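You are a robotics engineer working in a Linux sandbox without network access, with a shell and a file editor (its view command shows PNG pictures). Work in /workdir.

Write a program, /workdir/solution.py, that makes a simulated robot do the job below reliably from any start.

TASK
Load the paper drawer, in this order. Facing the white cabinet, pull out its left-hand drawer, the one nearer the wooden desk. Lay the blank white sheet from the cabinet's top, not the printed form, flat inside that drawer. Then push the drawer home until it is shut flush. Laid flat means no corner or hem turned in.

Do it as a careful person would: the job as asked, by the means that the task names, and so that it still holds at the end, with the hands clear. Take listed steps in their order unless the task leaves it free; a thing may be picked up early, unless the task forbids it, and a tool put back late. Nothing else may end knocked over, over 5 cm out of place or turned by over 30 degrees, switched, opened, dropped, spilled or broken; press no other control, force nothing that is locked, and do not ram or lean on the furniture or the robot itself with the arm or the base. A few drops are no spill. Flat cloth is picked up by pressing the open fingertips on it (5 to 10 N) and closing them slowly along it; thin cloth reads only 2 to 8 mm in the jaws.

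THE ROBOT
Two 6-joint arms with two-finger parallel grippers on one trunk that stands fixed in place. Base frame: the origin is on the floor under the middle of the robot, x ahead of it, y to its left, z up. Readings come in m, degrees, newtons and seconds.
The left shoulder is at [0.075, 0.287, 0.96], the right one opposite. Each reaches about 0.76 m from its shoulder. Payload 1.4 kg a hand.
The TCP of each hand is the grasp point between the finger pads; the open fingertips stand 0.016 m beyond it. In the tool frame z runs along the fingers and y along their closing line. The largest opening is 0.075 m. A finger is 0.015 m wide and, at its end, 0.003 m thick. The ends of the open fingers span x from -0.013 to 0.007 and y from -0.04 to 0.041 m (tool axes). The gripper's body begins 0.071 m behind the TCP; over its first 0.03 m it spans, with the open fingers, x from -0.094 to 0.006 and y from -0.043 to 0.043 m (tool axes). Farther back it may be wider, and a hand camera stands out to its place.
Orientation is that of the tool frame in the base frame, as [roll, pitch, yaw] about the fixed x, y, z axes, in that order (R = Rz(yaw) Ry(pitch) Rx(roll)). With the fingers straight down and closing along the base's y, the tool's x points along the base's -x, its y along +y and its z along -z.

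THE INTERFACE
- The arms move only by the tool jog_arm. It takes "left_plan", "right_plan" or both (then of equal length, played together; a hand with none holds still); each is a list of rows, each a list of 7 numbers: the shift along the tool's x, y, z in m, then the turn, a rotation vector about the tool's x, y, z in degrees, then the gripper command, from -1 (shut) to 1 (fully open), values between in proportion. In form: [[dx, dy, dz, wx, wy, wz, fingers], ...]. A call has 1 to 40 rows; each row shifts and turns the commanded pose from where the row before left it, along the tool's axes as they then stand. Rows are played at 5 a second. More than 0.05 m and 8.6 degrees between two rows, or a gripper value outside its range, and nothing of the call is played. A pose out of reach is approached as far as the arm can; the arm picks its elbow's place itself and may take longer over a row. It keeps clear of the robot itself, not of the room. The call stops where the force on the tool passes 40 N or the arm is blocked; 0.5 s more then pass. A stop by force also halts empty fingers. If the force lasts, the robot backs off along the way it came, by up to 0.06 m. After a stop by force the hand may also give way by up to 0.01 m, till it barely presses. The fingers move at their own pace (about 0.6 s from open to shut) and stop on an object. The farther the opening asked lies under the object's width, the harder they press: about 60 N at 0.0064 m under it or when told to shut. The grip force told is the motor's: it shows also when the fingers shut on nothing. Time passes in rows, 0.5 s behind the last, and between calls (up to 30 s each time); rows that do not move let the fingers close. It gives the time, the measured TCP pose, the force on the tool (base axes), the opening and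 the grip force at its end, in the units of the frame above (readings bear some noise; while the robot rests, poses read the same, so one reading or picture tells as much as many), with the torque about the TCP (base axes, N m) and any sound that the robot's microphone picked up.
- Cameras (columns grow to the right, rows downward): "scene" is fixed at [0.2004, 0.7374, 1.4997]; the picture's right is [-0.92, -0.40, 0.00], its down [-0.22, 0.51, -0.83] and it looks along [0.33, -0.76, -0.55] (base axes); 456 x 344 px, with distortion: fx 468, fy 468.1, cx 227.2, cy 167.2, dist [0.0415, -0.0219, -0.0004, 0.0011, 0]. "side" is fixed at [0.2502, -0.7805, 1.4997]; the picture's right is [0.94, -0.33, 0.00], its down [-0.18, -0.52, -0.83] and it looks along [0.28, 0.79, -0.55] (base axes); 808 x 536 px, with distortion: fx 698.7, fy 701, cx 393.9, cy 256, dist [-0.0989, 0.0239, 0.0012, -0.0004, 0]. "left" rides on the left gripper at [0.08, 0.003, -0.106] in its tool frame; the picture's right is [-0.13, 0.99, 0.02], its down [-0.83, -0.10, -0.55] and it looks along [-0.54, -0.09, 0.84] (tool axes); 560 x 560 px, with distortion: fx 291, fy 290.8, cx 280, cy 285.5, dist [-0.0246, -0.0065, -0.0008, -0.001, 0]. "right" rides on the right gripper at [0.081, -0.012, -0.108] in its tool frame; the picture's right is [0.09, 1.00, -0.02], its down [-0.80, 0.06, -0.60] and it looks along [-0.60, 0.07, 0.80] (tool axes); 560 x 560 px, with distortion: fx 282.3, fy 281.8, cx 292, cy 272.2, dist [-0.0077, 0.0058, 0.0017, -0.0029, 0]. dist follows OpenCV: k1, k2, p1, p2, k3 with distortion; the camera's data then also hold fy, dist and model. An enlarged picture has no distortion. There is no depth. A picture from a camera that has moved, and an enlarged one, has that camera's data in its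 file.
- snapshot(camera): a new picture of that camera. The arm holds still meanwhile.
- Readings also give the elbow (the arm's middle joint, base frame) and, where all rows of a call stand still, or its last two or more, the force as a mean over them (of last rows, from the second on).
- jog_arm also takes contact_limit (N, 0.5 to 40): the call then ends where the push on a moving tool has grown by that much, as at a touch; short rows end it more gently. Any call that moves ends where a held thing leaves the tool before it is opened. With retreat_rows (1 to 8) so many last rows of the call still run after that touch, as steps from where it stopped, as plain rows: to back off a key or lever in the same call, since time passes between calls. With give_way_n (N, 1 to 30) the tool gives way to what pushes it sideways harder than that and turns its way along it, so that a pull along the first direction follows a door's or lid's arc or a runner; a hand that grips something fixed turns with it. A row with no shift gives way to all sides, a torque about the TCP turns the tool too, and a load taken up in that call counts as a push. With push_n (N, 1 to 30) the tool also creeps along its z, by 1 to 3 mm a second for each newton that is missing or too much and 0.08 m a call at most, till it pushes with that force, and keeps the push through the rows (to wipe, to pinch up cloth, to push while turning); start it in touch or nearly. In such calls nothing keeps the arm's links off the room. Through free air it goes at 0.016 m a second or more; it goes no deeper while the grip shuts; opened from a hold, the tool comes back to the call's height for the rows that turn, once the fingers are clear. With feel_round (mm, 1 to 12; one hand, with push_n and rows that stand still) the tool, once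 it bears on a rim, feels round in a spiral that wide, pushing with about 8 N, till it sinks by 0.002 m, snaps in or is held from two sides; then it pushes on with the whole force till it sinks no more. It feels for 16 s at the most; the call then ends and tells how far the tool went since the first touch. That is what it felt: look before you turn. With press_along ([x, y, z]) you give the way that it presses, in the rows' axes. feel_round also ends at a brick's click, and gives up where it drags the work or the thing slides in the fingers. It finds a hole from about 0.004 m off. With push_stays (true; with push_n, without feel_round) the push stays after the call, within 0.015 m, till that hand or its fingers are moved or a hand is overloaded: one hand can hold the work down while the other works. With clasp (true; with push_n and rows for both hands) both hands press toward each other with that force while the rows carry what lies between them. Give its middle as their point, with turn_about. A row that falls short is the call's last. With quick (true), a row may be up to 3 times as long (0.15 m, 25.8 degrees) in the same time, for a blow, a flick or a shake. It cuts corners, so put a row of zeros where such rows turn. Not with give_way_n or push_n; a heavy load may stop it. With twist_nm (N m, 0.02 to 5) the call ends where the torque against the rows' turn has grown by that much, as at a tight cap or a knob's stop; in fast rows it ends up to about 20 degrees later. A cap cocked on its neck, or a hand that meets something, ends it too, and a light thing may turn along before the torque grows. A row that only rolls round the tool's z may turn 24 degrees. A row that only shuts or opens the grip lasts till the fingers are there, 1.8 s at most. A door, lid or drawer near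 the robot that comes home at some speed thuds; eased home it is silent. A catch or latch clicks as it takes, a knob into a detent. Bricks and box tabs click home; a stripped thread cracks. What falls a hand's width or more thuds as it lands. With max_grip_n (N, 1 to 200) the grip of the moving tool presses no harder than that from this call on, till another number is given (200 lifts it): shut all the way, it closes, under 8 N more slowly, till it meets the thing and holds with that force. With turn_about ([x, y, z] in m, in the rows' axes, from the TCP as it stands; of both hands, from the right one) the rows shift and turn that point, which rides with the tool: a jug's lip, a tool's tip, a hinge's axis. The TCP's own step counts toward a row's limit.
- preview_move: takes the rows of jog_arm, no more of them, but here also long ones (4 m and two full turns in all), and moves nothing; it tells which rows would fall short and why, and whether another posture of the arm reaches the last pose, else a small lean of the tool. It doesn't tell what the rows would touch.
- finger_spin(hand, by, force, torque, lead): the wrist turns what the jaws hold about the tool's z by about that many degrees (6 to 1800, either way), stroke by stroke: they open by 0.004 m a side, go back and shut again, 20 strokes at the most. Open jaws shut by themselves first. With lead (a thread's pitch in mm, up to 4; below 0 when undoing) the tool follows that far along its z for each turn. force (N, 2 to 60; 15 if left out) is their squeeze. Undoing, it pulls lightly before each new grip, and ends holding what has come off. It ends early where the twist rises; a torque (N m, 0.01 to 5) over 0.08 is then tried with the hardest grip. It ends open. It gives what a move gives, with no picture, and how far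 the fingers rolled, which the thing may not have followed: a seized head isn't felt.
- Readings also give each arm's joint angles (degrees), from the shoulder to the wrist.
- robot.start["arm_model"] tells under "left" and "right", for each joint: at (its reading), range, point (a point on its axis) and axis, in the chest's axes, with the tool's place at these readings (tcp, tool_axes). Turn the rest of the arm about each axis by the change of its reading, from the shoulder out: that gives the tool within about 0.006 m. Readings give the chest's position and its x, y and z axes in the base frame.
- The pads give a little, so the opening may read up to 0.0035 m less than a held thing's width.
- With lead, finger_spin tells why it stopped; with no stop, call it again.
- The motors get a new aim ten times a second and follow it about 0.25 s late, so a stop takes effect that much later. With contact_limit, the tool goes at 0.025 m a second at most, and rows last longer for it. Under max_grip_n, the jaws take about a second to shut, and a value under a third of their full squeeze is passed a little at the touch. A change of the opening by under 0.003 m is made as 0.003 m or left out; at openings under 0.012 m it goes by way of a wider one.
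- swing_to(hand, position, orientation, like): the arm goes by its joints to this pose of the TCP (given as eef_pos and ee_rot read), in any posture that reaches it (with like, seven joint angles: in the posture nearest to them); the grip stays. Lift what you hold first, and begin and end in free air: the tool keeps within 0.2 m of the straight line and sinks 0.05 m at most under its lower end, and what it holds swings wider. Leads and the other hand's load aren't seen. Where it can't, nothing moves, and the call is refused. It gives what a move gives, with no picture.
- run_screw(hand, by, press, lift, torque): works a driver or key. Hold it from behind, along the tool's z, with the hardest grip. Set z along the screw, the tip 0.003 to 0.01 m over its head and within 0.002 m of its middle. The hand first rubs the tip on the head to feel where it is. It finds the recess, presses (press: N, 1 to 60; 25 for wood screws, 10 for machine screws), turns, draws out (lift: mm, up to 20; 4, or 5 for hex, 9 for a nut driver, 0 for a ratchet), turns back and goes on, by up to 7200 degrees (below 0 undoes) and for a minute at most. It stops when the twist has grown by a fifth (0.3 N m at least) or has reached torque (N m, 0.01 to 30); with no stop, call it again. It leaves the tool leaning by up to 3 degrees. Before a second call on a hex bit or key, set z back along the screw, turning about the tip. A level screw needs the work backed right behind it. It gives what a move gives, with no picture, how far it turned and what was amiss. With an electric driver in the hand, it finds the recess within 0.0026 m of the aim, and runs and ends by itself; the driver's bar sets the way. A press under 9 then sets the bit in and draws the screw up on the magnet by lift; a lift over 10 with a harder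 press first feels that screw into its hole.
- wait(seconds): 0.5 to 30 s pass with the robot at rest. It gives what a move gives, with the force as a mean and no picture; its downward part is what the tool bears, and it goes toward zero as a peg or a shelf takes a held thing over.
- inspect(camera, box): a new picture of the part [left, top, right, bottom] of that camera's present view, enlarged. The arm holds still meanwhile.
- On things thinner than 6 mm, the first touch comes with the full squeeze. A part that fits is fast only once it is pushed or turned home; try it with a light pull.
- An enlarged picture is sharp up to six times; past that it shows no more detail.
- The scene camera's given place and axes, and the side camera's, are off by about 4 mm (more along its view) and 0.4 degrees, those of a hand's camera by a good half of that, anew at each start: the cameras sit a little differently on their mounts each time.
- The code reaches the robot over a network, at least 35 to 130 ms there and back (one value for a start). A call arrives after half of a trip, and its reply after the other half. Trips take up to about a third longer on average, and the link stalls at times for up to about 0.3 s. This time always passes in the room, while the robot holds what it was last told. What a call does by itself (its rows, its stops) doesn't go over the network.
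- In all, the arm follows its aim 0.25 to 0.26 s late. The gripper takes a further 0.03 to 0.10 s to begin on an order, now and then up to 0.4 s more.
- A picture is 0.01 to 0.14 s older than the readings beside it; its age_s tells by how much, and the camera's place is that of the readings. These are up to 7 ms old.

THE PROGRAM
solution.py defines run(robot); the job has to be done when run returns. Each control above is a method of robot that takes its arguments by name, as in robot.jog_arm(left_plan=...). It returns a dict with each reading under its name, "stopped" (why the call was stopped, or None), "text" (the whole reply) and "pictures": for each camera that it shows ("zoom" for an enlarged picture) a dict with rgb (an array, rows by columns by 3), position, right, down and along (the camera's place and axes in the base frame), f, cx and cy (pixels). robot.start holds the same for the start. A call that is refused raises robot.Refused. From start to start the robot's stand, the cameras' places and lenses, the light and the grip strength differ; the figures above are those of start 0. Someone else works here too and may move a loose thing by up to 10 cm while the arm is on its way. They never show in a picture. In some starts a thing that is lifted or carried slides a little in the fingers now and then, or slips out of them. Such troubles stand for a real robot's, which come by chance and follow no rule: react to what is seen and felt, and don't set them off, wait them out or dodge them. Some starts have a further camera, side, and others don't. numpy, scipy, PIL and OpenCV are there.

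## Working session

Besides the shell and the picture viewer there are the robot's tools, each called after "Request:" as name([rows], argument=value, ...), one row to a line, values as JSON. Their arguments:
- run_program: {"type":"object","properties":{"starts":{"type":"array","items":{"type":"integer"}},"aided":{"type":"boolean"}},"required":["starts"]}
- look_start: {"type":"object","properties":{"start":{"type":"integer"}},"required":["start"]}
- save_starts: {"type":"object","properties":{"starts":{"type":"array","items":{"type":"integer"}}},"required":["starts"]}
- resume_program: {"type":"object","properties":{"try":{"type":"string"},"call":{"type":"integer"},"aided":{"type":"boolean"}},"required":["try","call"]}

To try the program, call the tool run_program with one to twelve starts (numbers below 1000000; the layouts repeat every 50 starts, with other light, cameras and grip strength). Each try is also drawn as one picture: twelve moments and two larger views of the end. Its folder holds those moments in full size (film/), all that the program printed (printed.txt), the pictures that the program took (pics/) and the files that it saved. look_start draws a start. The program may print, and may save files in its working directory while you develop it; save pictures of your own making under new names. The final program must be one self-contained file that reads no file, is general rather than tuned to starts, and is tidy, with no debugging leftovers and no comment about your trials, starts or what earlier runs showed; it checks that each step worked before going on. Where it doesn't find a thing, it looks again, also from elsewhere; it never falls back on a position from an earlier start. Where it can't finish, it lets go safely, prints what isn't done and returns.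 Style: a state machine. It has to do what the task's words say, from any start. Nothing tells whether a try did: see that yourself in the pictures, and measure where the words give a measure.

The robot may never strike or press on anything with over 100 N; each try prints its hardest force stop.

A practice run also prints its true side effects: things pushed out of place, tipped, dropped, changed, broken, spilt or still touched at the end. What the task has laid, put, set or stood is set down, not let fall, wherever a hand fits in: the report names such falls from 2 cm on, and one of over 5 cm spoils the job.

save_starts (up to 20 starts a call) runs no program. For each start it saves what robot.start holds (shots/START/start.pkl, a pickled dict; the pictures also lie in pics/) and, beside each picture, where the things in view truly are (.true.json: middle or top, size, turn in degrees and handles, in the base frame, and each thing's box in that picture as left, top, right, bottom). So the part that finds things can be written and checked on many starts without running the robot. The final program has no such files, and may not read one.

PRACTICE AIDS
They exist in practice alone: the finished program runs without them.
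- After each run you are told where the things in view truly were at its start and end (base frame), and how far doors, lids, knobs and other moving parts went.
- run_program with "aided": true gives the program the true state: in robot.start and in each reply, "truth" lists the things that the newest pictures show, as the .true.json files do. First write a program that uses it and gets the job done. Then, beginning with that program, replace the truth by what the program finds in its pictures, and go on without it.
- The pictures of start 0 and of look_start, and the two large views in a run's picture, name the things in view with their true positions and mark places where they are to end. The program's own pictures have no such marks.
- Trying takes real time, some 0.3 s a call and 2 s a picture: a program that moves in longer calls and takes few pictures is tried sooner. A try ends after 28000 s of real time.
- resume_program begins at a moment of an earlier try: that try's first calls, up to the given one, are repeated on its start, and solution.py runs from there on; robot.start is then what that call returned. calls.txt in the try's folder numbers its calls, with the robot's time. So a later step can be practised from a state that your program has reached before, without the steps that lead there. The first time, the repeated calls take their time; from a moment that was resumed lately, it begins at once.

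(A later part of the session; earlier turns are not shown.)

View /workdir/dev/m1.png

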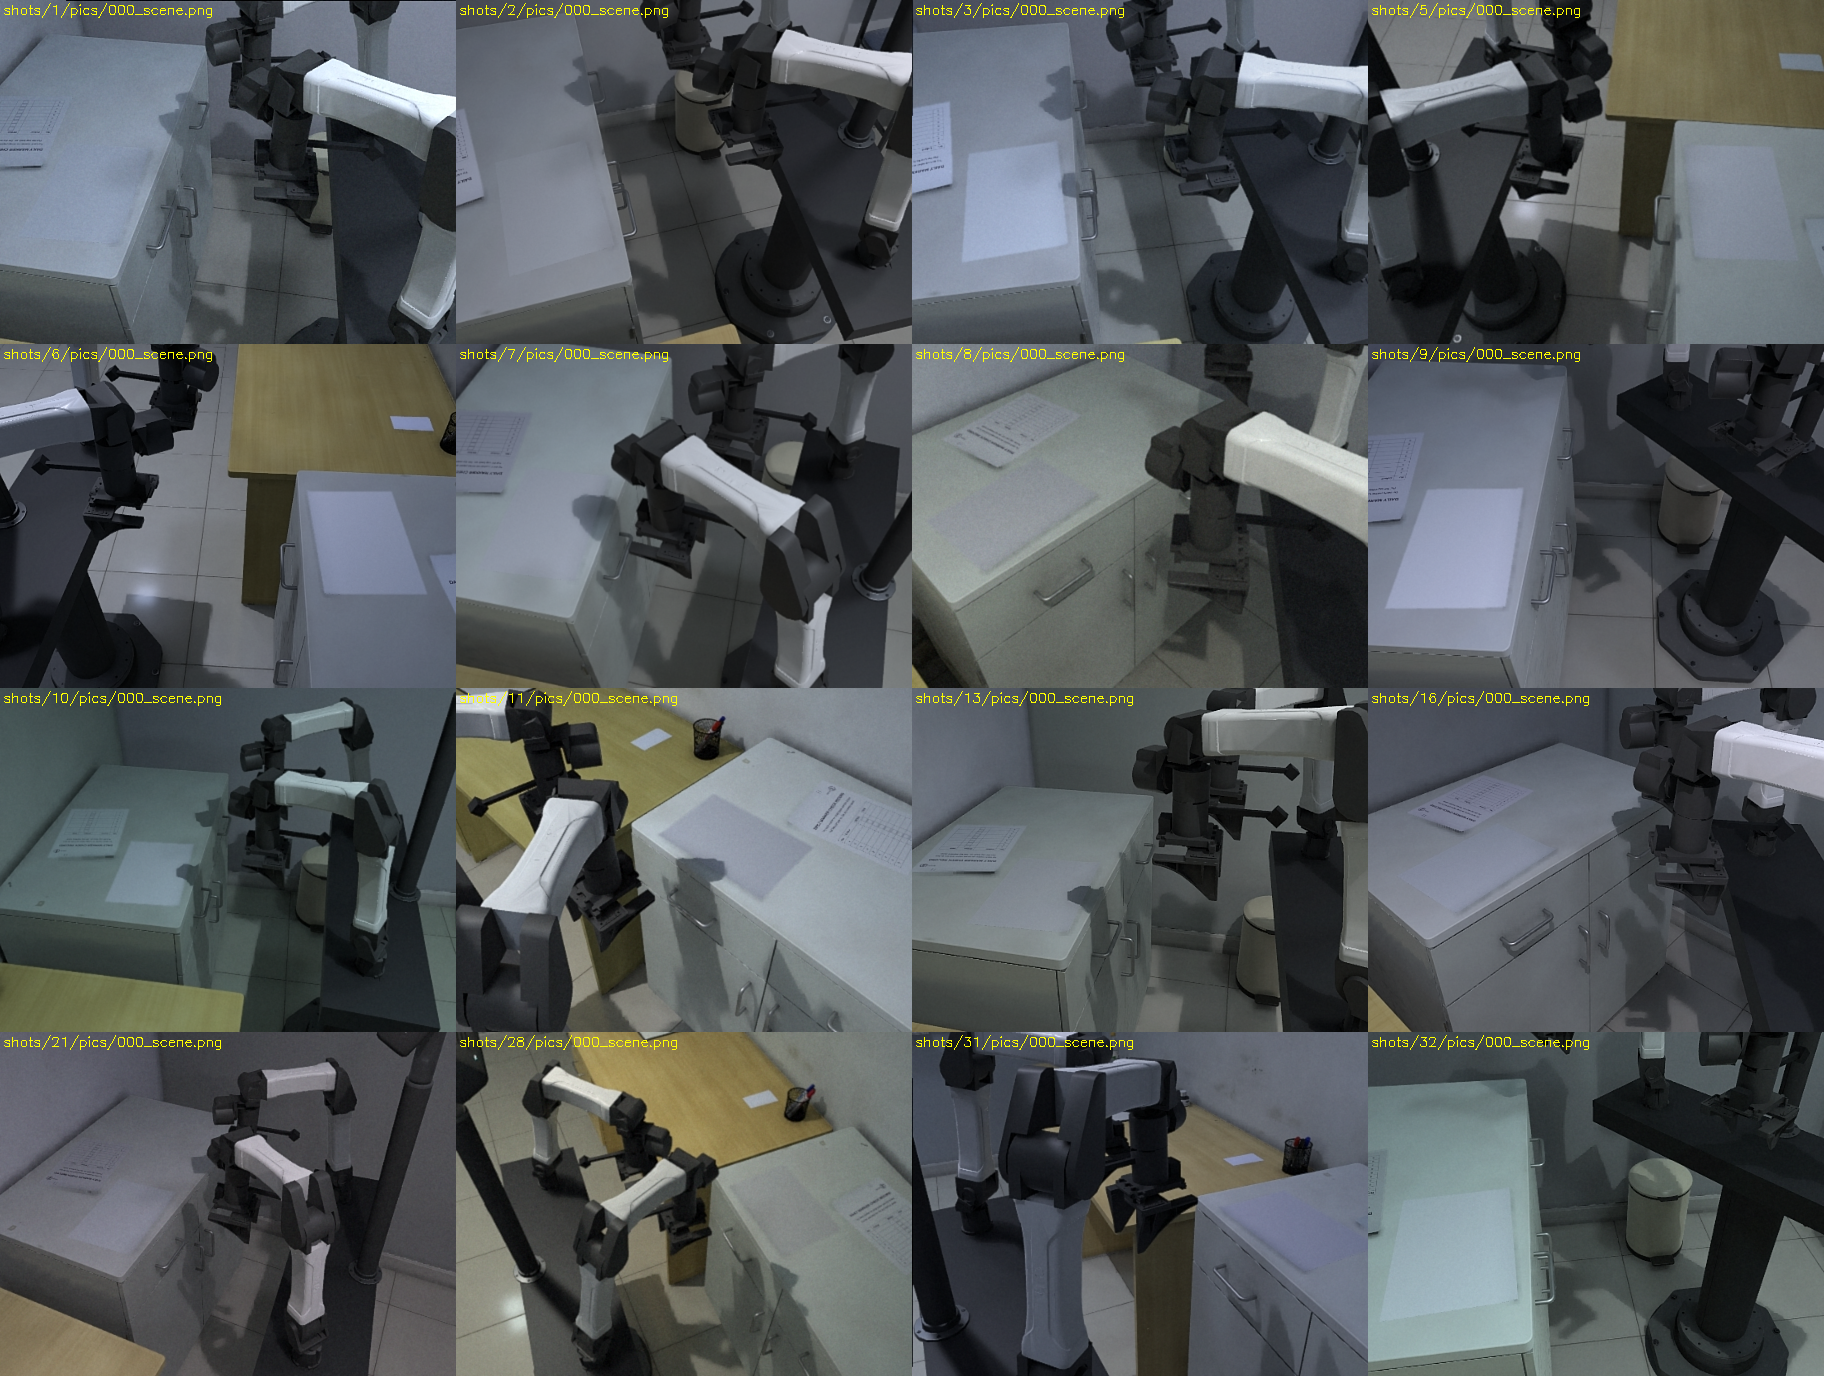

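View /workdir/dev/m2.png

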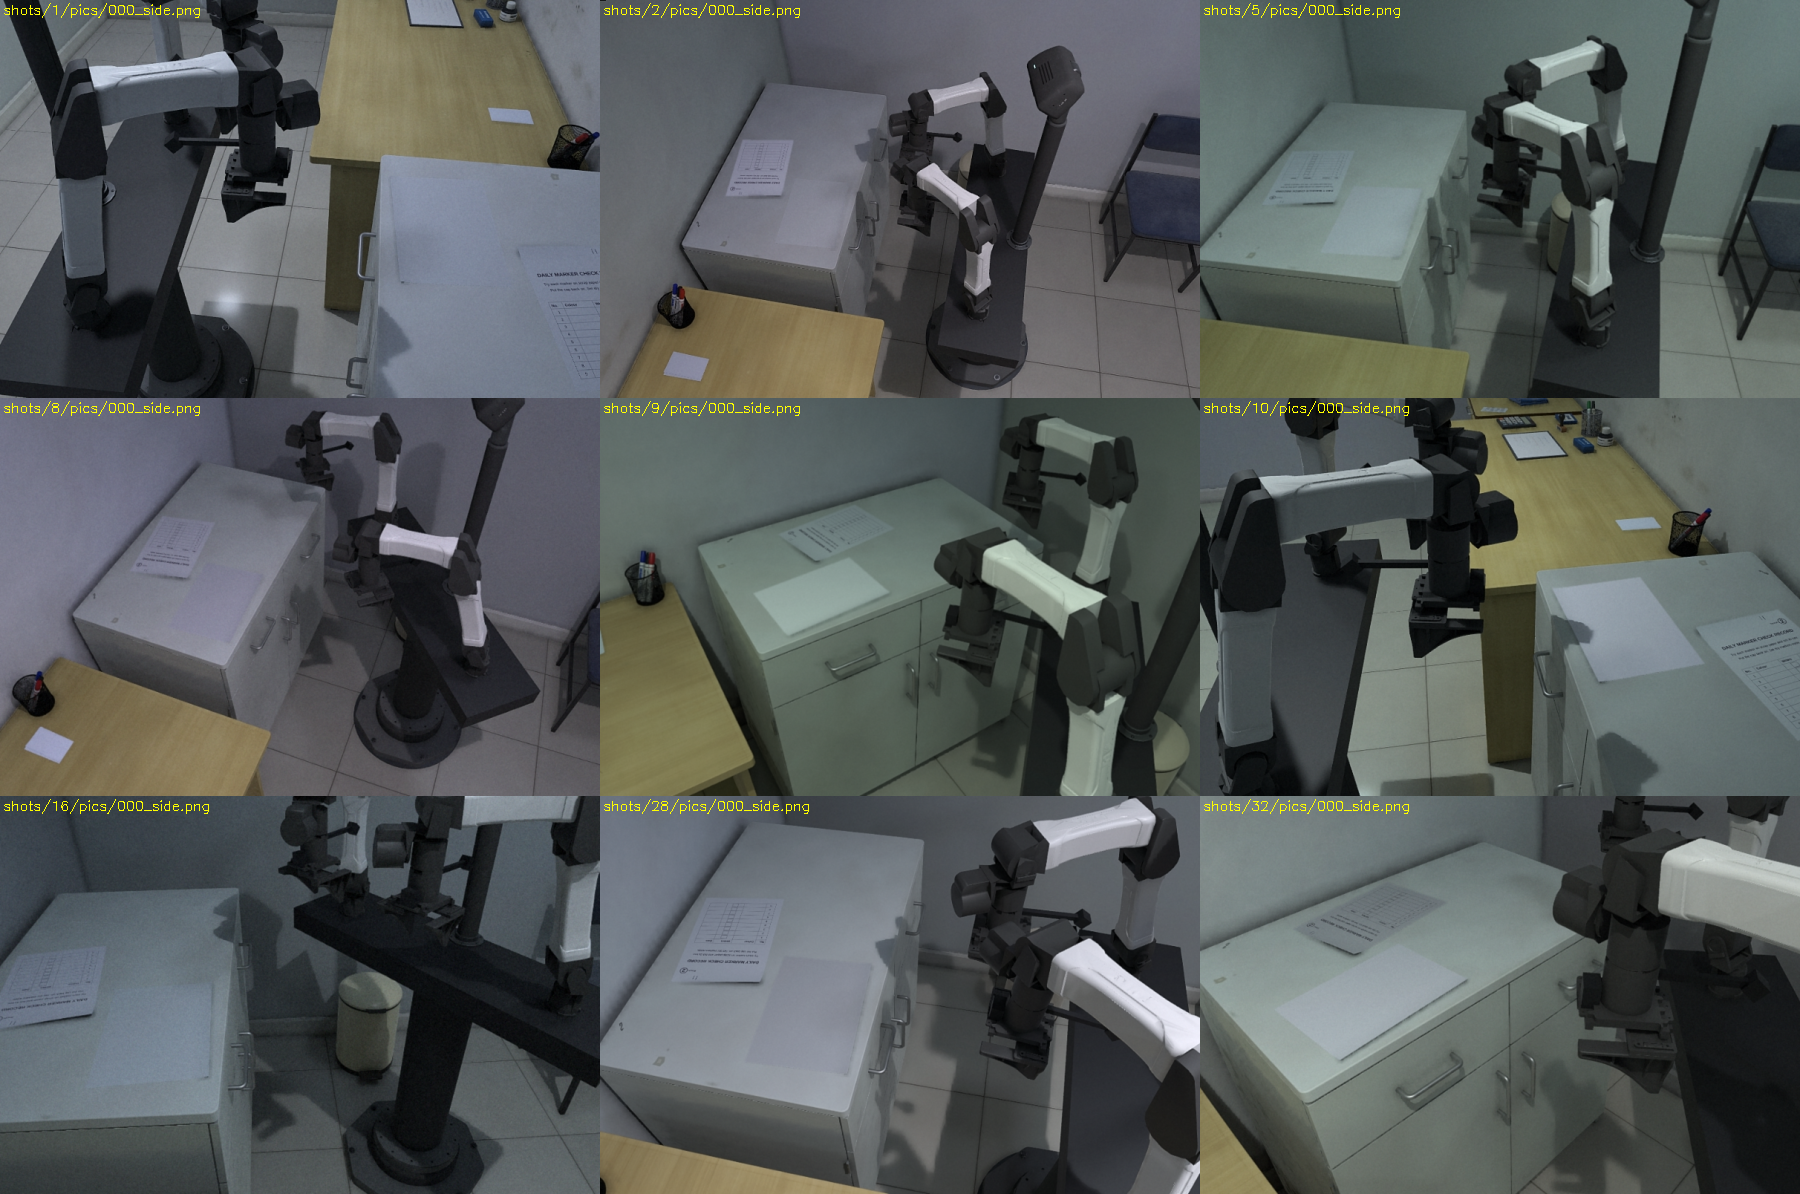

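```bash
cd /workdir; cat > dev/common.py <<'E'
import json,pickle,numpy as np,glob,os,cv2
def load(s):
    st=pickle.load(open(f'/workdir/shots/{s}/start.pkl','rb'))
    th={}
    for f in glob.glob(f'/workdir/shots/{s}/pics/*.true.json'):
        for t in json.load(open(f))['things']: th[t['name']]=t
    return st,th
def cabT(th):
    d=th['left cabinet drawer'];p=th['blank sheet']
    h=np.array(d['handles'][0]);c=np.array(d['centre'])
    P=np.vstack([h,c,p['own_corners']])
    M=np.array([[0,0,0],[0.2005,0,-0.021],[0.0717,-0.151,0.1158],[0.281,-0.1377,0.1124],[0.2625,0.1587,0.1124],[0.0531,0.1454,0.1158]])
    a=M-M.mean(0);b=P-P.mean(0)
    yaw=np.arctan2((a[:,0]*b[:,1]-a[:,1]*b[:,0]).sum(),(a[:,:2]*b[:,:2]).sum())
    R=np.array([[np.cos(yaw),-np.sin(yaw),0],[np.sin(yaw),np.cos(yaw),0],[0,0,1]])
    return R,P.mean(0)-R@M.mean(0),yaw
def proj(p,X):
    X=np.asarray(X,float)-p['position']
    z=X@np.array(p['along']);x=X@np.array(p['right'])/z;y=X@np.array(p['down'])/z
    k1,k2,p1,p2,k3=p.get('dist',np.zeros(5))
    r=x*x+y*y;g=1+r*(k1+r*(k2+r*k3))
    return np.stack([p['f']*(x*g+2*p1*x*y+p2*(r+2*x*x))+p['cx'],p.get('fy',p['f'])*(y*g+p1*(r+2*y*y)+2*p2*x*y)+p['cy']],-1)
def ortho(p,o,a,b,na,nb):
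    i,j=np.meshgrid(np.arange(na),np.arange(nb))
    X=o+i[...,None]*a+j[...,None]*b
    uv=proj(p,X).astype(np.float32)
    return cv2.remap(p['rgb'],uv[...,0],uv[...,1],cv2.INTER_CUBIC)
E
cat > dev/t1.py <<'E'
from common import *
F=[];T=[];B=[]
for s in range(40):
    st,th=load(s);R,t,yaw=cabT(th)
    print(s,st['left_eef_pos'],st['left_ee_rot'],st['right_eef_pos'],st['right_ee_rot'],st['pictures']['scene']['f'],st['pictures']['left']['f'],st['pictures']['side']['rgb'].shape) if s in(0,1,2,3,6,8,9,16,32) else 0
    for c in('scene','side'):
        p=st['pictures'][c]
        T.append(ortho(p,t+R@[0.6,0.35,0.111],-R[:,1]*0.001,-R[:,0]*0.001,1150,700))
        B.append(ortho(p,np.array([0.3,0.575,0.875]),np.array([0,-.001,0]),np.array([-.001,0,0]),1150,500))
def med(L):
    L=np.array(L).astype(np.float32);L[L.sum(-1)==0]=np.nan
    return np.nan_to_num(np.nanmean(L,0)*1.5).clip(0,255).astype(np.uint8)[...,::-1]
cv2.imwrite('/workdir/dev/m1.png',np.vstack([med(T),med(B)]))
E
cd dev; python3 t1.py
```

```text
0 [0.2593, 0.0889, 1.0175] [179.9, 0.4, 179.8] [0.2983, -0.1537, 1.0212] [180.0, 0.6, -179.9] 468.0 291.0 (536, 808, 3)
1 [0.2503, 0.1057, 1.0087] [179.6, -0.6, 179.7] [0.3031, -0.1389, 1.0099] [179.4, 0.2, -180.0] 463.4 275.4 (536, 808, 3)
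2 [0.2492, 0.108, 1.0169] [-179.5, -0.2, 179.7] [0.3037, -0.147, 1.02] [179.6, 1.3, 180.0] 468.0 249.7 (536, 808, 3)
3 [0.2973, 0.152, 1.0225] [-179.7, -0.1, -179.8] [0.3031, -0.1414, 1.0223] [179.8, 0.5, -179.9] 468.0 240.0 (536, 808, 3)
6 [0.2908, 0.1634, 1.019] [-179.6, 0.2, 179.9] [0.2525, -0.1067, 1.0186] [-180.0, 0.5, 180.0] 458.8 246.5 (536, 808, 3)
8 [0.2657, 0.0604, 1.0127] [-179.1, 0.1, 179.9] [0.2303, -0.4962, 1.0103] [-179.7, 0.1, 179.9] 472.7 259.4 (536, 808, 3)
9 [0.2619, 0.0811, 1.0239] [179.9, 0.4, 179.8] [0.2296, -0.4952, 1.0264] [-179.4, -0.2, 179.6] 447.8 239.9 (536, 808, 3)
16 [0.2619, 0.0796, 1.02] [179.9, 0.4, 179.8] [0.2731, -0.1915, 1.0195] [179.7, -0.1, 179.9] 463.4 249.8 (536, 808, 3)
32 [0.2635, 0.0727, 1.0127] [179.9, 0.4, 179.8] [0.219, -0.4982, 1.0111] [-179.2, -0.2, 179.8] 468.0 308.1 (536, 808, 3)
```

View /workdir/dev/m1.png

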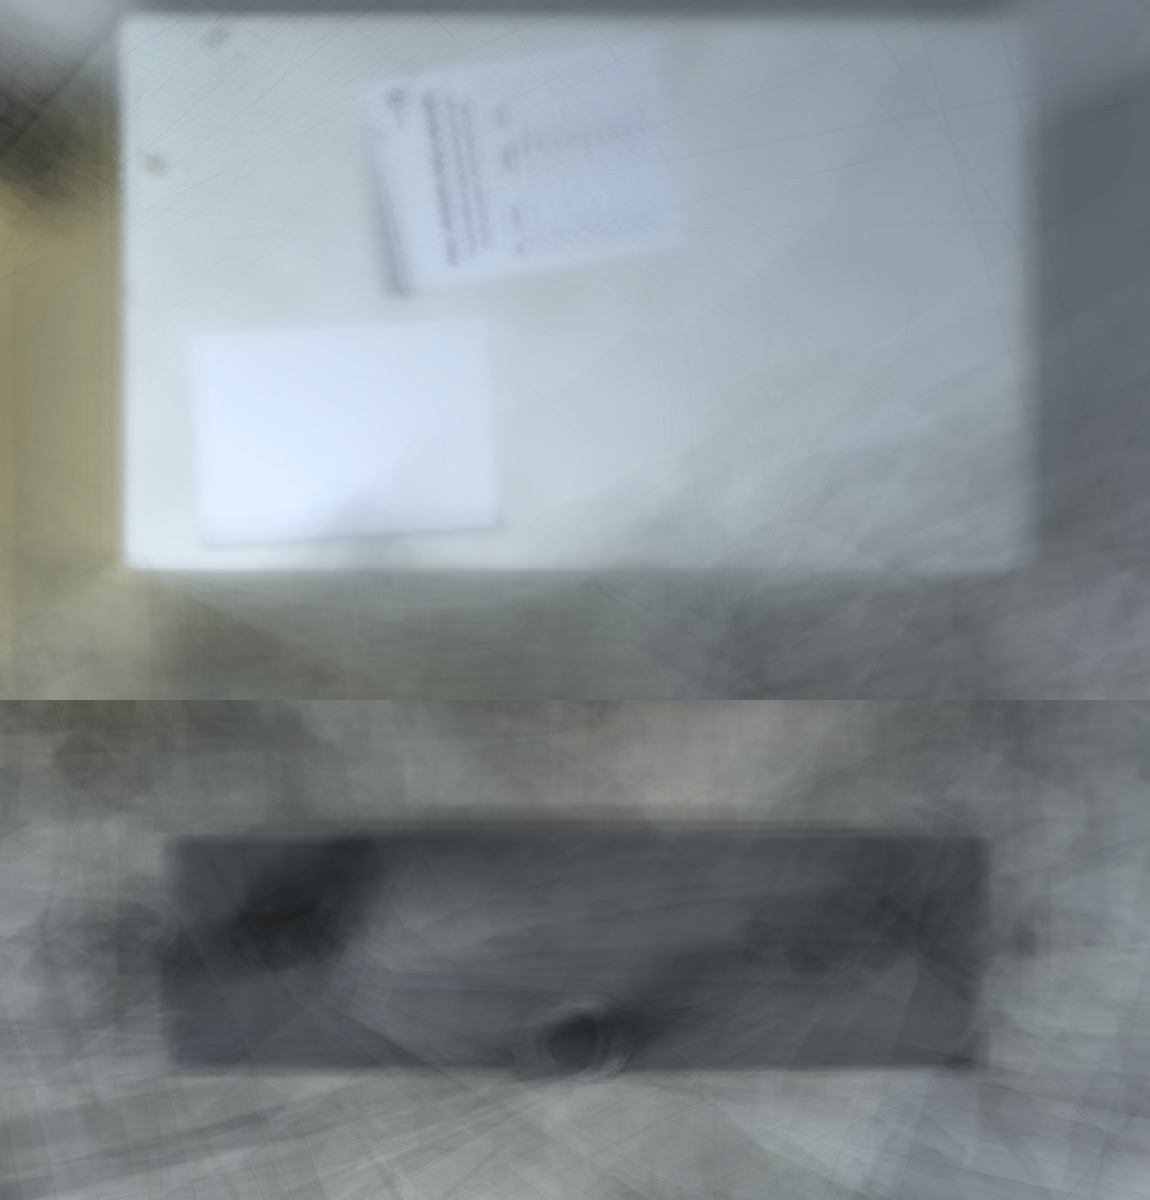

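```bash
cd /workdir; cat > dev/kin.py <<'E'
import numpy as np
from scipy.spatial.transform import Rotation as Rot
from scipy.optimize import least_squares
class Kin:
    def __init__(s,st,hand):
        m=st['arm_model'][hand];s.m=m
        s.c=np.array(st['chest position']);s.C=np.array(st['chest axes']).T
        s.idx=[0,1,3,4,5,6]
        s.rng=np.array(m['range'])[s.idx]
    def fk(s,q,pts=False):
        m=s.m;R=np.eye(3);t=np.zeros(3);P=[]
        for k,i in enumerate(s.idx):
            a=np.array(m['axis'][i]);a=a/np.linalg.norm(a);p=np.array(m['point'][i])
            P.append(s.c+s.C@(R@p+t))
            r=Rot.from_rotvec(a*np.radians(q[k]-m['at'][i])).as_matrix()
            t=t+R@(p-r@p);R=R@r
        p=s.c+s.C@(R@np.array(m['tcp'])+t);Rr=s.C@R@np.array(m['tool_axes']).T
        return (p,Rr,P) if pts else (p,Rr)
    def ik(s,p,R,q0=None):
        if q0 is None: q0=np.array(s.m['at'])[s.idx]
        def f(q):
            a,B=s.fk(q);return np.r_[(a-p)*1000,Rot.from_matrix(B@R.T).as_rotvec()*200]
        r=least_squares(f,np.clip(q0,s.rng[:,0]+.1,s.rng[:,1]-.1),bounds=(s.rng[:,0],s.rng[:,1]))
        return r.x,np.linalg.norm(r.fun)
E
cat > solution.py <<'E'
import numpy as np, pickle
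from scipy.spatial.transform import Rotation as Rot
def pose(r,h): return np.array(r[h+'_eef_pos']),Rot.from_euler('xyz',r[h+'_ee_rot'],degrees=True).as_matrix()
def rows(p0,R0,p1,R1,g,step=0.03,ang=7):
    w=Rot.from_matrix(R0.T@R1).as_rotvec()
    n=int(max(1,np.ceil(np.linalg.norm(p1-p0)/step),np.ceil(np.degrees(np.linalg.norm(w))/ang)))
    out=[];R=R0
    for i in range(n):
        out.append([*(R.T@(p1-p0)/n),*np.degrees(w/n),g]);R=R@Rot.from_rotvec(w/n).as_matrix()
    return [[float(x) for x in r] for r in out]
def frame(z,x):
    z=np.array(z,float);z/=np.linalg.norm(z);x=np.array(x,float);x-=z*(x@z);x/=np.linalg.norm(x)
    return np.c_[x,np.cross(z,x),z]
def run(robot):
    r=robot.start;log=[r]
    cmd={h:pose(r,h) for h in('left','right')}
    def go(h,p,R,g=1):
        p=np.array(p,float)
        r=robot.jog_arm(**{h+'_plan':rows(*cmd[h],p,R,g)});cmd[h]=(p,R)
        a,B=pose(r,h)
        print(h,'cmd',p,'err',np.round(a-p,4),np.round(np.degrees(Rot.from_matrix(B@R.T).as_rotvec()),1),r[h+'_joint angles'],r[h+'_ft_force'],r['stopped'],r['t'],list(r['pictures']))
        log.append(r)
        return r
    def snap(c):
        r=robot.snapshot(camera=c);log.append(r);return r
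    p,R=cmd['left']
    r=go('left',p,R);print(r['text']);print(r.keys())
    go('left',p,R);go('left',p+[0.05,0.1,0.03],R);go('left',p+[0.05,0.1,0.03],R);go('left',p+[0.05,0.1,0.03],R)
    r=snap('left');print(r['text'],r.keys())
    go('left',[0.45,0.15,1.05],R);snap('left')
    go('left',[0.55,0.15,1.03],frame([0.3,0,-1],[-1,0,0]));snap('left')
    go('left',[0.5,0.15,1.05],frame([0.4,0,-1],[0,1,0]));snap('left')
    go('left',[0.45,0.0,0.9],frame([0.5,0,-1],[0,1,0]));snap('left')
    go('left',[0.5,-0.02,0.8],frame([0.6,0,-1],[0,1,0]));snap('left');snap('side');snap('scene')
    r=robot.preview_move(left_plan=rows(*cmd['left'],np.array([0.2,-0.02,0.745]),cmd['left'][1],1));print(r['text'],r.keys())
    go('left',[0.4,0.0,0.95],frame([0.5,0,-1],[0,1,0]))
    go('left',[0.3,0.3,1.05],frame([0.1,0,-1],[-1,0,0]))
    go('right',[0.45,-0.2,1.08],frame([0.3,0,-1],[0,-1,0]));snap('right')
    go('right',[0.55,-0.15,1.1],frame([0.5,0,-1],[0,-1,0]));snap('right')
    go('right',[0.45,-0.15,1.2],frame([1,0.3,-0.3],[0,0,-1]));snap('right')
    go('right',[0.55,-0.1,1.25],frame([1,0.3,-0.6],[0,0,-1]));snap('right');snap('side');snap('scene')
    r=robot.inspect(camera='scene',box=[60,130,260,290]);log.append(r);print(r['text'],{k:(v if k!='rgb' else v.shape) for k,v in r['pictures']['zoom'].items()})
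    r=robot.inspect(camera='scene',box=[0,0,456,344]);log.append(r);print({k:(v if k!='rgb' else v.shape) for k,v in r['pictures']['zoom'].items()})
    pickle.dump([dict(x) for x in log],open('log.pkl','wb'))
E
```

```text
(no output)
```

Request:
run_program(starts=[0], aided=true)

```text
start 0: the program ran to its end; ended at 23 s after 33 calls; force stops 0; side effects: none; picture: runs/003_start0/film.png
truly, at the start (base frame, m): left cabinet drawer middle [0.75, 0.007, 0.724], slid to 0.0 (shut 0.0, open 0.33); blank sheet middle [0.716, 0.008, 0.858], its own corners [[0.638, -0.156, 0.861], [0.845, -0.121, 0.857], [0.795, 0.172, 0.857], [0.588, 0.136, 0.861]], 100% lying open
truly, at the end (base frame, m): left cabinet drawer middle [0.75, 0.007, 0.724], slid to 0.0 (shut 0.0, open 0.33); blank sheet middle [0.716, 0.008, 0.858], its own corners [[0.638, -0.156, 0.861], [0.845, -0.121, 0.857], [0.795, 0.172, 0.857], [0.588, 0.136, 0.861]], 100% lying open
truly, parts that move: left cabinet drawer slides from 0 (shut) to 330 (open) mm: 0 at the start, 0 to 0 on the way, 0 at the end
stopped', 'text', 'taken', 'truth', 'pictures'])
left cmd [0.45 0.15 1.05] err [-0.1454 -0.007  -0.018 ] [-0.4 -1.1 -0. ] [28.8, 12.4, 0.0, 78.7, 87.5, 90.5, 28.7] [-4.5, 1.0, -1.7] None 5.3 []
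left cmd [0.55 0.15 1.03] err [-0.1473 -0.0078 -0.0151] [-0.5 -0.2  0.1] [24.9, 18.4, 0.0, 74.5, 71.5, 96.6, 24.2] [-6.8, 2.5, -3.7] None 6.8 []
left cmd [0.5  0.15 1.05] err [-0.1422 -0.0067 -0.0198] [-0.4  0.1  0.5] [40.2, 4.0, 0.0, 92.4, 66.6, 103.6, -51.2] [3.9, -1.6, 1.5] None 10.1 []
left cmd [0.45 0.   0.9 ] err [-0.1255  0.0438  0.0373] [-0.9  1.3 -0.1] [57.0, 15.2, 0.0, 101.2, 48.4, 110.5, -35.7] [-1.0, 3.3, 0.5] None 11.9 []
left cmd [ 0.5  -0.02  0.8 ] err [-0.1755  0.0638  0.1374] [-0.9  5.7 -0.1] [57.0, 15.2, 0.0, 101.2, 48.4, 110.5, -35.7] [-1.8, 2.2, 1.1] None 12.8 []
left hand would fall short: row 9, 10, 11 (row 9: the arm would meet the robot's body; short by 0.028 m and 0.0 degrees; no clear posture reaches the last pose from here) dict_keys(['stopped', 'text', 'left hand would fall short', 'truth', 'pictures'])
left cmd [0.4  0.   0.95] err [-0.1542  0.0642  0.1315] [ 0.2  4.9 -0.2] [66.1, 8.3, 0.0, 75.1, 87.5, 109.8, -25.8] [1.0, 2.2, -2.3] None 15.2 []
left cmd [0.3  0.3  1.05] err [-0.0554 -0.2332  0.0331] [ 21.2 -12.8 -87. ] [66.0, 7.6, 0.0, 75.5, 87.5, 109.8, -24.9] [2.3, -4.1, 3.4] None 16.0 []
right cmd [ 0.45 -0.2   1.08] err [-0.1158  0.0358 -0.046 ] [ 10.6   9.5 -66.9] [27.7, 16.0, 0.0, 73.4, 87.6, 93.9, 5.3] [3.0, 1.7, 1.9] None 17.5 []
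right cmd [ 0.55 -0.15  1.1 ] err [-0.1676 -0.0589 -0.068 ] [ 13.   13.  -66.5] [20.6, 22.1, 0.0, 66.1, 88.1, 99.4, -1.8] [-3.6, -0.7, -1.7] None 18.8 []
right cmd [ 0.45 -0.15  1.2 ] err [-0.0885 -0.0195 -0.0832] [ -0.4  29.9 -48. ] [38.5, 7.1, 0.0, 69.8, 87.5, 133.2, 61.9] [-0.9, -2.9, -3.2] None 21.4 []
right cmd [ 0.55 -0.1   1.25] err [-0.1136 -0.1043 -0.1392] [ -0.8  24.7 -48.9] [23.0, 21.7, 0.0, 49.9, 88.2, 121.4, 48.0] [1.2, 2.1, 1.7] None 22.9 []
2.17 times; it has an f, cx and cy of its own {'position': array([0.2004, 0.7374, 1.4997]), 'right': array([-0.9184, -0.3957,  0.    ]), 'down': array([-0.2194,  0.5093, -0.8322]), 'along': array([ 0.3293, -0.7642, -0.5545]), 'f': 1017.0, 'cx': 373.2, 'cy': 80.7, 'age_s': 0.042, 'rgb': (347, 456, 3)}
{'position': array([0.2004, 0.7374, 1.4997]), 'right': array([-0.9184, -0.3957,  0.    ]), 'down': array([-0.2194,  0.5093, -0.8322]), 'along': array([ 0.3293, -0.7642, -0.5545]), 'f': 472.0, 'cx': 227.4, 'cy': 168.5, 'age_s': 0.042, 'rgb': (347, 456, 3)}
```

```bash
cd /workdir; ls runs/003_start0 runs/003_start0/pics | head -60; head -40 runs/003_start0/printed.txt; cut -c1-260 runs/003_start0/calls.txt; python3 -c "
import pickle
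L=pickle.load(open('runs/003_start0/log.pkl','rb'))
for r in L:
    t=[l for l in r['text'].split('\n') if not l.startswith(('left_','right_','chest','t:'))]
    print(r.get('t'),t)
"
```

```text
runs/003_start0:
calls.txt
film
film.png
log.pkl
pics
printed.txt
solution.py

runs/003_start0/pics:
000_left.json
000_left.png
000_right.json
000_right.png
000_scene.json
000_scene.png
000_side.json
000_side.png
006_left.json
006_left.png
009_left.json
009_left.png
011_left.json
011_left.png
013_left.json
013_left.png
016_left.json
016_left.png
018_left.json
018_left.png
019_side.json
019_side.png
020_scene.json
020_scene.png
025_right.json
025_right.png
028_right.json
028_right.png
030_right.json
030_right.png
032_right.json
032_right.png
033_side.json
033_side.png
034_scene.json
034_scene.png
035_zoom.json
035_zoom.png
036_zoom.json
036_zoom.png
left cmd [0.2593 0.0889 1.0175] err [0.     0.0001 0.    ] [0. 0. 0.] [41.1, 11.3, 0.0, 83.5, 84.9, 90.3, 40.9] [0.6, -1.1, 0.4] None 0.8 []
t: 0.8
left_eef_pos: [0.2593, 0.089, 1.0175]
left_ee_rot: [179.9, 0.4, 179.8]
left_ft_force: [0.6, -1.1, 0.4]
left_mean force: [-0.2, 0.14, 0.24]
left_ft_torque: [0.01, 0.01, -0.01]
left_gripper_width: 0.075
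left_finger_force: 0.1
left_joint angles: [41.1, 11.3, 0.0, 83.5, 84.9, 90.3, 40.9]
left_elbow: [0.1141, 0.2531, 1.2191]
right_eef_pos: [0.2984, -0.1537, 1.0212]
right_ee_rot: [180.0, 0.6, -179.9]
right_ft_force: [0.0, -1.1, -0.2]
right_mean force: [0.17, -0.09, 0.21]
right_ft_torque: [0.03, -0.02, 0.01]
right_gripper_width: 0.075
right_finger_force: 0.0
right_joint angles: [27.5, 10.3, 0.0, 83.8, 85.4, 90.3, 27.4]
right_elbow: [0.1199, -0.269, 1.2202]
left joints allow a turn about the tool's z of: [170.0, -70.0]
chest position: [-0.0001, -0.0001, 0.9599]
chest axes: [[1.0, 0.0, 0.0], [0.0, 1.0, 0.0], [0.0, 0.0, 1.0]]
dict_keys(['stopped', 'text', 't', 'left_eef_pos', 'left_ee_rot', 'left_ft_force', 'left_mean force', 'left_ft_torque', 'left_gripper_width', 'left_finger_force', 'left_joint angles', 'left_elbow', 'right_eef_pos', 'right_ee_rot', 'right_ft_force', 'right_mean force', 'right_ft_torque', 'right_gripper_width', 'right_finger_force', 'right_joint angles', 'right_elbow', "left joints allow a turn about the tool's z of", 'chest position', 'chest axes', 'truth', 'pictures'])
left cmd [0.2593 0.0889 1.0175] err [0.     0.0001 0.    ] [0. 0. 0.] [41.1, 11.3, 0.0, 83.5, 84.9, 90.3, 40.9] [0.4, 0.7, 0.1] None 1.6 []
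left cmd [0.3093 0.1889 1.0475] err [-0.0209 -0.0402 -0.0187] [0.3 0.2 0.4] [29.3, 9.7, 0.0, 82.9, 87.5, 90.5, 29.5] [0.8, -1.1, -2.1] None 2.8 []
left cmd [0.3093 0.1889 1.0475] err [-0.0209 -0.0402 -0.0187] [0.4 0.2 0.4] [29.3, 9.7, 0.0, 82.9, 87.5, 90.5, 29.5] [0.3, -0.4, -1.9] None 3.6 []
left cmd [0.3093 0.1889 1.0475] err [-0.0209 -0.0402 -0.0187] [0.4 0.2 0.4] [29.3, 9.7, 0.0, 82.9, 87.5, 90.5, 29.5] [0.0, -0.2, -1.0] None 4.4 []
taken dict_keys(['stopped', 'text', 'taken', 'truth', 'pictures'])
left cmd [0.45 0.15 1.05] err [-0.1454 -0.007  -0.018 ] [-0.4 -1.1 -0. ] [28.8, 12.4, 0.0, 78.7, 87.5, 90.5, 28.7] [-4.5, 1.0, -1.7] None 5.3 []
left cmd [0.55 0.15 1.03] err [-0.1473 -0.0078 -0.0151] [-0.5 -0.2  0.1] [24.9, 18.4, 0.0, 74.5, 71.5, 96.6, 24.2] [-6.8, 2.5, -3.7] None 6.8 []
left cmd [0.5  0.15 1.05] err [-0.1422 -0.0067 -0.0198] [-0.4  0.1  0.5] [40.2, 4.0, 0.0, 92.4, 66.6, 103.6, -51.2] [3.9, -1.6, 1.5] None 10.1 []
left cmd [0.45 0.   0.9 ] err [-0.1255  0.0438  0.0373] [-0.9  1.3 -0.1] [57.0, 15.2, 0.0, 101.2, 48.4, 110.5, -35.7] [-1.0, 3.3, 0.5] None 11.9 []
left cmd [ 0.5  -0.02  0.8 ] err [-0.1755  0.0638  0.1374] [-0.9  5.7 -0.1] [57.0, 15.2, 0.0, 101.2, 48.4, 110.5, -35.7] [-1.8, 2.2, 1.1] None 12.8 []
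left hand would fall short: row 9, 10, 11 (row 9: the arm would meet the robot's body; short by 0.028 m and 0.0 degrees; no clear posture reaches the last pose from here) dict_keys(['stopped', 'text', 'left hand would fall short', 'truth', 'pictures'])
left cmd [0.4  0.   0.95] err [-0.1542  0.0642  0.1315] [ 0.2  4.9 -0.2] [66.1, 8.3, 0.0, 75.1, 87.5, 109.8, -25.8] [1.0, 2.2, -2.3] None 15.2 []
left cmd [0.3  0.3  1.05] err [-0.0554 -0.2332  0.0331] [ 21.2 -12.8 -87. ] [66.0, 7.6, 0.0, 75.5, 87.5, 109.8, -24.9] [2.3, -4.1, 3.4] None 16.0 []
right cmd [ 0.45 -0.2   1.08] err [-0.1158  0.0358 -0.046 ] [ 10.6   9.5 -66.9] [27.7, 16.0, 0.0, 73.4, 87.6, 93.9, 5.3] [3.0, 1.7, 1.9] None 17.5 []
right cmd [ 0.55 -0.15  1.1 ] err [-0.1676 -0.0589 -0.068 ] [ 13.   13.  -66.5] [20.6, 22.1, 0.0, 66.1, 88.1, 99.4, -1.8] [-3.6, -0.7, -1.7] None 18.8 []
right cmd [ 0.45 -0.15  1.2 ] err [-0.0885 -0.0195 -0.0832] [ -0.4  29.9 -48. ] [38.5, 7.1, 0.0, 69.8, 87.5, 133.2, 61.9] [-0.9, -2.9, -3.2] None 21.4 []
1 0.8 s jog_arm
2 1.6 s jog_arm
3 2.8 s jog_arm
4 3.6 s jog_arm
5 4.4 s jog_arm
6 4.5 s snapshot
7 5.3 s jog_arm
8 5.4 s snapshot
9 6.8 s jog_arm
10 6.8 s snapshot
11 10.1 s jog_arm
12 10.1 s snapshot
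13 11.9 s jog_arm
14 12.0 s snapshot
15 12.8 s jog_arm
16 12.9 s snapshot
17 13.0 s snapshot
18 13.1 s snapshot
19 13.2 s preview_move
20 15.2 s jog_arm
21 16.0 s jog_arm
22 17.5 s jog_arm
23 17.6 s snapshot
24 18.8 s jog_arm
25 18.8 s snapshot
26 21.4 s jog_arm
27 21.5 s snapshot
28 22.9 s jog_arm
29 23.0 s snapshot
30 23.1 s snapshot
31 23.2 s snapshot
32 23.3 s inspect
33 23.4 s inspect
0.0 []
0.8 ["left joints allow a turn about the tool's z of: [170.0, -70.0]"]
1.6 ["left joints allow a turn about the tool's z of: [170.0, -70.0]"]
2.8 ['left hand out of reach, approached as far as the arm can: row 3 (row 3: joint 4 at its end (1 is at the shoulder); short by 0.02 m and 0.0 degrees)', "left joints allow a turn about the tool's z of: [160.0, -90.0]"]
3.6 ["left joints allow a turn about the tool's z of: [160.0, -90.0]"]
4.4 ["left joints allow a turn about the tool's z of: [160.0, -90.0]"]
None ['taken']
5.3 ['left hand out of reach, approached as far as the arm can: row 1 (row 1: joint 4 at its end (1 is at the shoulder); short by 0.011 m and 0.0 degrees)', "left joints allow a turn about the tool's z of: [150.0, -90.0]"]
None ['taken']
6.8 ["left joints allow a turn about the tool's z of: [150.0, -90.0]"]
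None ['taken']
10.1 ["left joints allow a turn about the tool's z of: [60.0, -180.0]"]
None ['taken']
11.9 ['left hand out of reach, approached as far as the arm can: row 6 (row 6: the arm would meet the other arm; short by 0.019 m and 0.0 degrees)', "left joints allow a turn about the tool's z of: [80.0, -160.0]"]
None ['taken']
12.8 ['left hand out of reach, approached as far as the arm can: row 1 (row 1: the arm would meet the other arm; short by 0.028 m and 1.0 degrees)', "left joints allow a turn about the tool's z of: [80.0, -160.0]"]
None ['taken']
None ['taken']
None ['taken']
15.2 ['left hand out of reach, approached as far as the arm can: row 7 (row 7: joint 4 at its end (1 is at the shoulder); short by 0.008 m and 0.0 degrees)', "left joints allow a turn about the tool's z of: [90.0, -20.0]"]
16.0 ['left hand out of reach, approached as far as the arm can: row 1 (row 1: joint 4 at its end (1 is at the shoulder); short by 0.019 m and 5.0 degrees)', "left joints allow a turn about the tool's z of: [90.0, -30.0]"]
17.5 ['right hand out of reach, approached as far as the arm can: row 4 (row 4: joint 4 at its end (1 is at the shoulder); short by 0.007 m and 3.0 degrees)', "right joints allow a turn about the tool's z of: [120.0, -130.0]"]
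None ['taken']
18.8 ['right hand out of reach, approached as far as the arm can: row 3 (row 3: joint 4 at its end (1 is at the shoulder); short by 0.02 m and 2.0 degrees)', "right joints allow a turn about the tool's z of: [120.0, -120.0]"]
None ['taken']
21.4 ['right hand out of reach, approached as far as the arm can: row 10 (row 10: joint 4 at its end (1 is at the shoulder); short by 0.011 m and 6.0 degrees)', "right joints allow a turn about the tool's z of: [50.0, -10.0]"]
None ['taken']
22.9 ['right hand out of reach, approached as far as the arm can: row 4 (row 4: joint 4 at its end (1 is at the shoulder); short by 0.013 m and 2.0 degrees)', "right joints allow a turn about the tool's z of: [70.0, -10.0]"]
None ['taken']
None ['taken']
None ['taken']
None ['2.17 times; it has an f, cx and cy of its own']
None ['1.01 times; it has an f, cx and cy of its own']
```

```bash
cd /workdir; cat > dev/lib.py <<'E'
import numpy as np, pickle, cv2
from scipy.spatial.transform import Rotation as Rot
def rodr(w):
    return cv2.Rodrigues(np.asarray(w,float))[0]
def rotvec(R):
    return Rot.from_matrix(R).as_rotvec()
def frame(z,x):
    z=np.array(z,float);z/=np.linalg.norm(z);x=np.array(x,float);x-=z*(x@z);x/=np.linalg.norm(x)
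    return np.c_[x,np.cross(z,x),z]
class Kin:
    def __init__(s,st,hand):
        m=st['arm_model'][hand];I=[0,1,3,4,5,6];s.I=I
        c=np.array(st['chest position']);C=np.array(st['chest axes']).T
        s.rng=np.array(m['range'])[I];s.at=np.array(m['at'])[I]
        s.ax=np.array(m['axis'])[I]@C.T;s.ax/=np.linalg.norm(s.ax,axis=1)[:,None]
        s.pt=np.array(m['point'])[I]@C.T+c;s.tcp=C@m['tcp']+c
        s.R=Rot.from_matrix(C@np.array(m['tool_axes']).T).as_matrix()
    def chain(s,q):
        R=np.eye(3);t=np.zeros(3);P=[];A=[]
        for a,p,d in zip(s.ax,s.pt,np.radians(q-s.at)):
            P.append(R@p+t);A.append(R@a);r=rodr(a*d);t=t+R@(p-r@p);R=R@r
        return R@s.tcp+t,R@s.R,np.array(P),np.array(A)
    def fk(s,q): return s.chain(np.asarray(q,float))[:2]
    def ik(s,p,R,q,margin=2):
        q=np.array(q,float)
        for _ in range(60):
            a,B,P,A=s.chain(q)
            e=np.r_[p-a,0.2*rotvec(R@B.T)]
            if np.linalg.norm(e)<1e-4: break
            J=np.r_[np.cross(A,a-P).T,0.2*A.T]
            d=np.degrees(np.linalg.solve(J.T@J+1e-4*np.eye(6),J.T@e))
            q=np.clip(q+d*min(1,20/np.abs(d).max()),s.rng[:,0]+margin+[0,0,14,0,0,0],s.rng[:,1]-margin)
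        return q,np.linalg.norm(e)
def rows_between(p0,R0,p1,R1,g,step=0.03,ang=7):
    w=rotvec(R0.T@R1)
    n=int(max(1,np.ceil(np.linalg.norm(p1-p0)/step),np.ceil(np.degrees(np.linalg.norm(w))/ang)))
    out=[];R=R0
    for i in range(n):
        out.append([float(x) for x in [*(R.T@(p1-p0)/n),*np.degrees(w/n),g]]);R=R@rodr(w/n)
    return out
def cabT(things):
    th={t['name']:t for t in things}
    d=th['left cabinet drawer'];p=th['blank sheet']
    h=np.array(d['handles'][0]);c=np.array(d['centre'])
    P=np.vstack([h,c,p['own_corners']])
    M=np.array([[0,0,0],[0.2005,0,-0.021],[0.0717,-0.151,0.1158],[0.281,-0.1377,0.1124],[0.2625,0.1587,0.1124],[0.0531,0.1454,0.1158]])
    a=M-M.mean(0);b=P-P.mean(0)
    yaw=np.arctan2((a[:,0]*b[:,1]-a[:,1]*b[:,0]).sum(),(a[:,:2]*b[:,:2]).sum())
    R=rodr([0,0,yaw])
    return R,P.mean(0)-R@M.mean(0)
np.set_printoptions(precision=4,suppress=True,linewidth=200)
class Dev:
    def __init__(s,robot,cab=None,model=None):
        s.robot=robot;s.r=robot.start;s.log=[('start',dict(s.r))]
        s.kin={h:Kin(model or s.r,h) for h in('left','right')}
        s.cmd={h:s.pose(h) for h in s.kin};s.g={h:s.r[h+'_gripper_width']/0.0375-1 for h in s.kin}
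        s.g={h:(-1 if v<-0.6 else min(v,1)) for h,v in s.g.items()}
        s.CR,s.Ct=cab or cabT(s.r['truth'] if isinstance(s.r['truth'],list) else s.r['truth']['things'])
        s.n=0
    def pose(s,h): return np.array(s.r[h+'_eef_pos']),Rot.from_euler('xyz',s.r[h+'_ee_rot'],degrees=True).as_matrix()
    def q(s,h): return np.array(s.r[h+'_joint angles'])[[0,1,3,4,5,6]]
    def play(s,h,rows,end,**k):
        for i in range(0,len(rows),40):
            r=s.robot.jog_arm(**{h+'_plan':rows[i:i+40]},**k);s.r=r;s.n+=1;s.log.append(('jog',dict(r)))
        a,B=s.pose(h)
        notes=[l for l in r['text'].split('\n') if not l.startswith(('left_','right_','chest','t:')) and 'joints allow' not in l]
        print(s.n,h,'cab',s.CR.T@(a-s.Ct),'err',np.round(s.CR.T@(a-end[0])*1000,1),np.round(np.degrees(s.CR.T@rotvec(B@end[1].T)),1),'q',np.round(s.q(h)),'F',np.round(s.CR.T@r.get(h+'_mean force',r[h+'_ft_force']),1),'w',r[h+'_gripper_width'],r['stopped'] or '',notes or '')
        s.cmd[h]=end if not(r['stopped'] or 'out of reach' in r['text']) else (a,B)
        return r
    def line(s,h,p,R=None,g=None,step=0.03,ang=7,**k):
        if g is not None: s.g[h]=g
        R=s.cmd[h][1] if R is None else R;p=np.array(p,float)
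        return s.play(h,rows_between(*s.cmd[h],p,R,s.g[h],step,ang),(p,R),**k)
    def cline(s,h,p,R=None,**k): return s.line(h,s.Ct+s.CR@np.array(p,float),None if R is None else s.CR@R,**k)
    def crel(s,h,d,**k): return s.line(h,s.cmd[h][0]+s.CR@np.array(d,float),**k)
    def joint(s,h,q,g=None):
        if g is not None: s.g[h]=g
        K=s.kin[h];q0,_=K.ik(*s.cmd[h],s.q(h),0);q=np.array(q,float)
        n=int(np.ceil(np.abs(q-q0).max()/6))+1;rows=[];last=s.cmd[h]
        for t in np.linspace(0,1,n+1)[1:]:
            nx=K.fk(q0+t*(q-q0));rows+=rows_between(*last,*nx,s.g[h],0.045,8.4);last=nx
        return s.play(h,rows,last)
    def goto(s,h,p,R,g=None):
        q,e=s.kin[h].ik(np.array(p,float),R,[20,30,80,50,90,0])
        if e>2e-3: print('IK miss',e,q)
        return s.joint(h,q,g)
    def cgoto(s,h,p,R,g=None): return s.goto(h,s.Ct+s.CR@np.array(p,float),s.CR@R,g)
    def grip(s,h,g,n=1,**k):
        g0=s.g[h];s.g[h]=g
        return s.play(h,[[0,0,0,0,0,0,float(x)] for x in np.linspace(g0,g,n+1)[1:]]+[[0,0,0,0,0,0,g]]*2,s.cmd[h],**k)
    def truth(s,r):
        for t in r.get('truth',[]):
            if t['name']=='blank sheet': print('   sheet',((np.array(t['own_corners'])-s.Ct)@s.CR).round(3).tolist(),'c',((np.array(t['centre'])-s.Ct)@s.CR).round(3),'top',round(t['top_z']-s.Ct[2],3),t['lies_open'])
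            elif t['name'].startswith('left'): print('   drawer',t['now'])
    def snap(s,*cams):
        for c in cams:
            r=s.robot.snapshot(camera=c);s.n+=1;s.log.append(('snap',dict(r)))
            cv2.imwrite(f'v{s.n:03d}_{c}.png',r['pictures'][c]['rgb'][...,::-1])
        s.truth(r)
    def zoom(s,c,p,half=0.2):
        P=s.log[0][1]['pictures'].get(c) if s.log[0][1].get('pictures') else None
        if P is None:
            P=s.robot.snapshot(camera=c)['pictures'][c];s.n+=1;s.log[0][1]['pictures']={**(s.log[0][1].get('pictures') or {}),c:P}
        X=s.Ct+s.CR@np.array(p,float)-P['position'];z=X@P['along'];u=P['f']*(X@P['right'])/z+P['cx'];v=P['f']*(X@P['down'])/z+P['cy'];w=half*P['f']/z
        H,W=P['rgb'].shape[:2]
        r=s.robot.inspect(camera=c,box=[int(max(0,u-w)),int(max(0,v-w*.75)),int(min(W,u+w)),int(min(H,v+w*.75))]);s.n+=1;s.log.append(('zoom',dict(r)))
        cv2.imwrite(f'v{s.n:03d}_z{c}.png',r['pictures']['zoom']['rgb'][...,::-1]);s.truth(r)
    def save(s): pickle.dump((s.CR,s.Ct,s.log),open('log.pkl','wb'))
def tilt(t,x=(0,1,0),yaw=0):
    t=np.radians(t);return rodr([0,0,np.radians(yaw)])@frame([np.sin(t),0,-np.cos(t)],x)
E
cat > dev/e.py <<'E'
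def run(robot):
    d=Dev(robot)
    try:
        d.joint('right',[10,0,75,75,90,-90]);d.snap('right')
        d.joint('right',[20,10,55,60,90,0]);d.snap('right')
        d.joint('right',[20,20,45,80,90,0]);d.snap('right')
        d.joint('right',[20,25,45,70,70,-100]);d.snap('right')
        d.joint('right',[-15,-10,90,70,90,0])
        d.joint('left',[25,20,45,80,90,0]);d.snap('left')
        d.joint('left',[25,25,45,70,110,-100]);d.snap('left')
        d.cgoto('left',[-0.1,0,0.15],tilt(35));d.snap('left')
        d.cline('left',[-0.05,0,0.07],g=0.2);d.snap('left');d.zoom('side',[-0.05,0,0.1])
        d.cline('left',[-0.025,0,0.035]);d.snap('left');d.zoom('side',[-0.02,0,0.03],0.1);d.zoom('scene',[-0.02,0,0.03],0.1)
    finally: d.save()
E
cat dev/lib.py dev/e.py > solution.py
```

```text
(no output)
```

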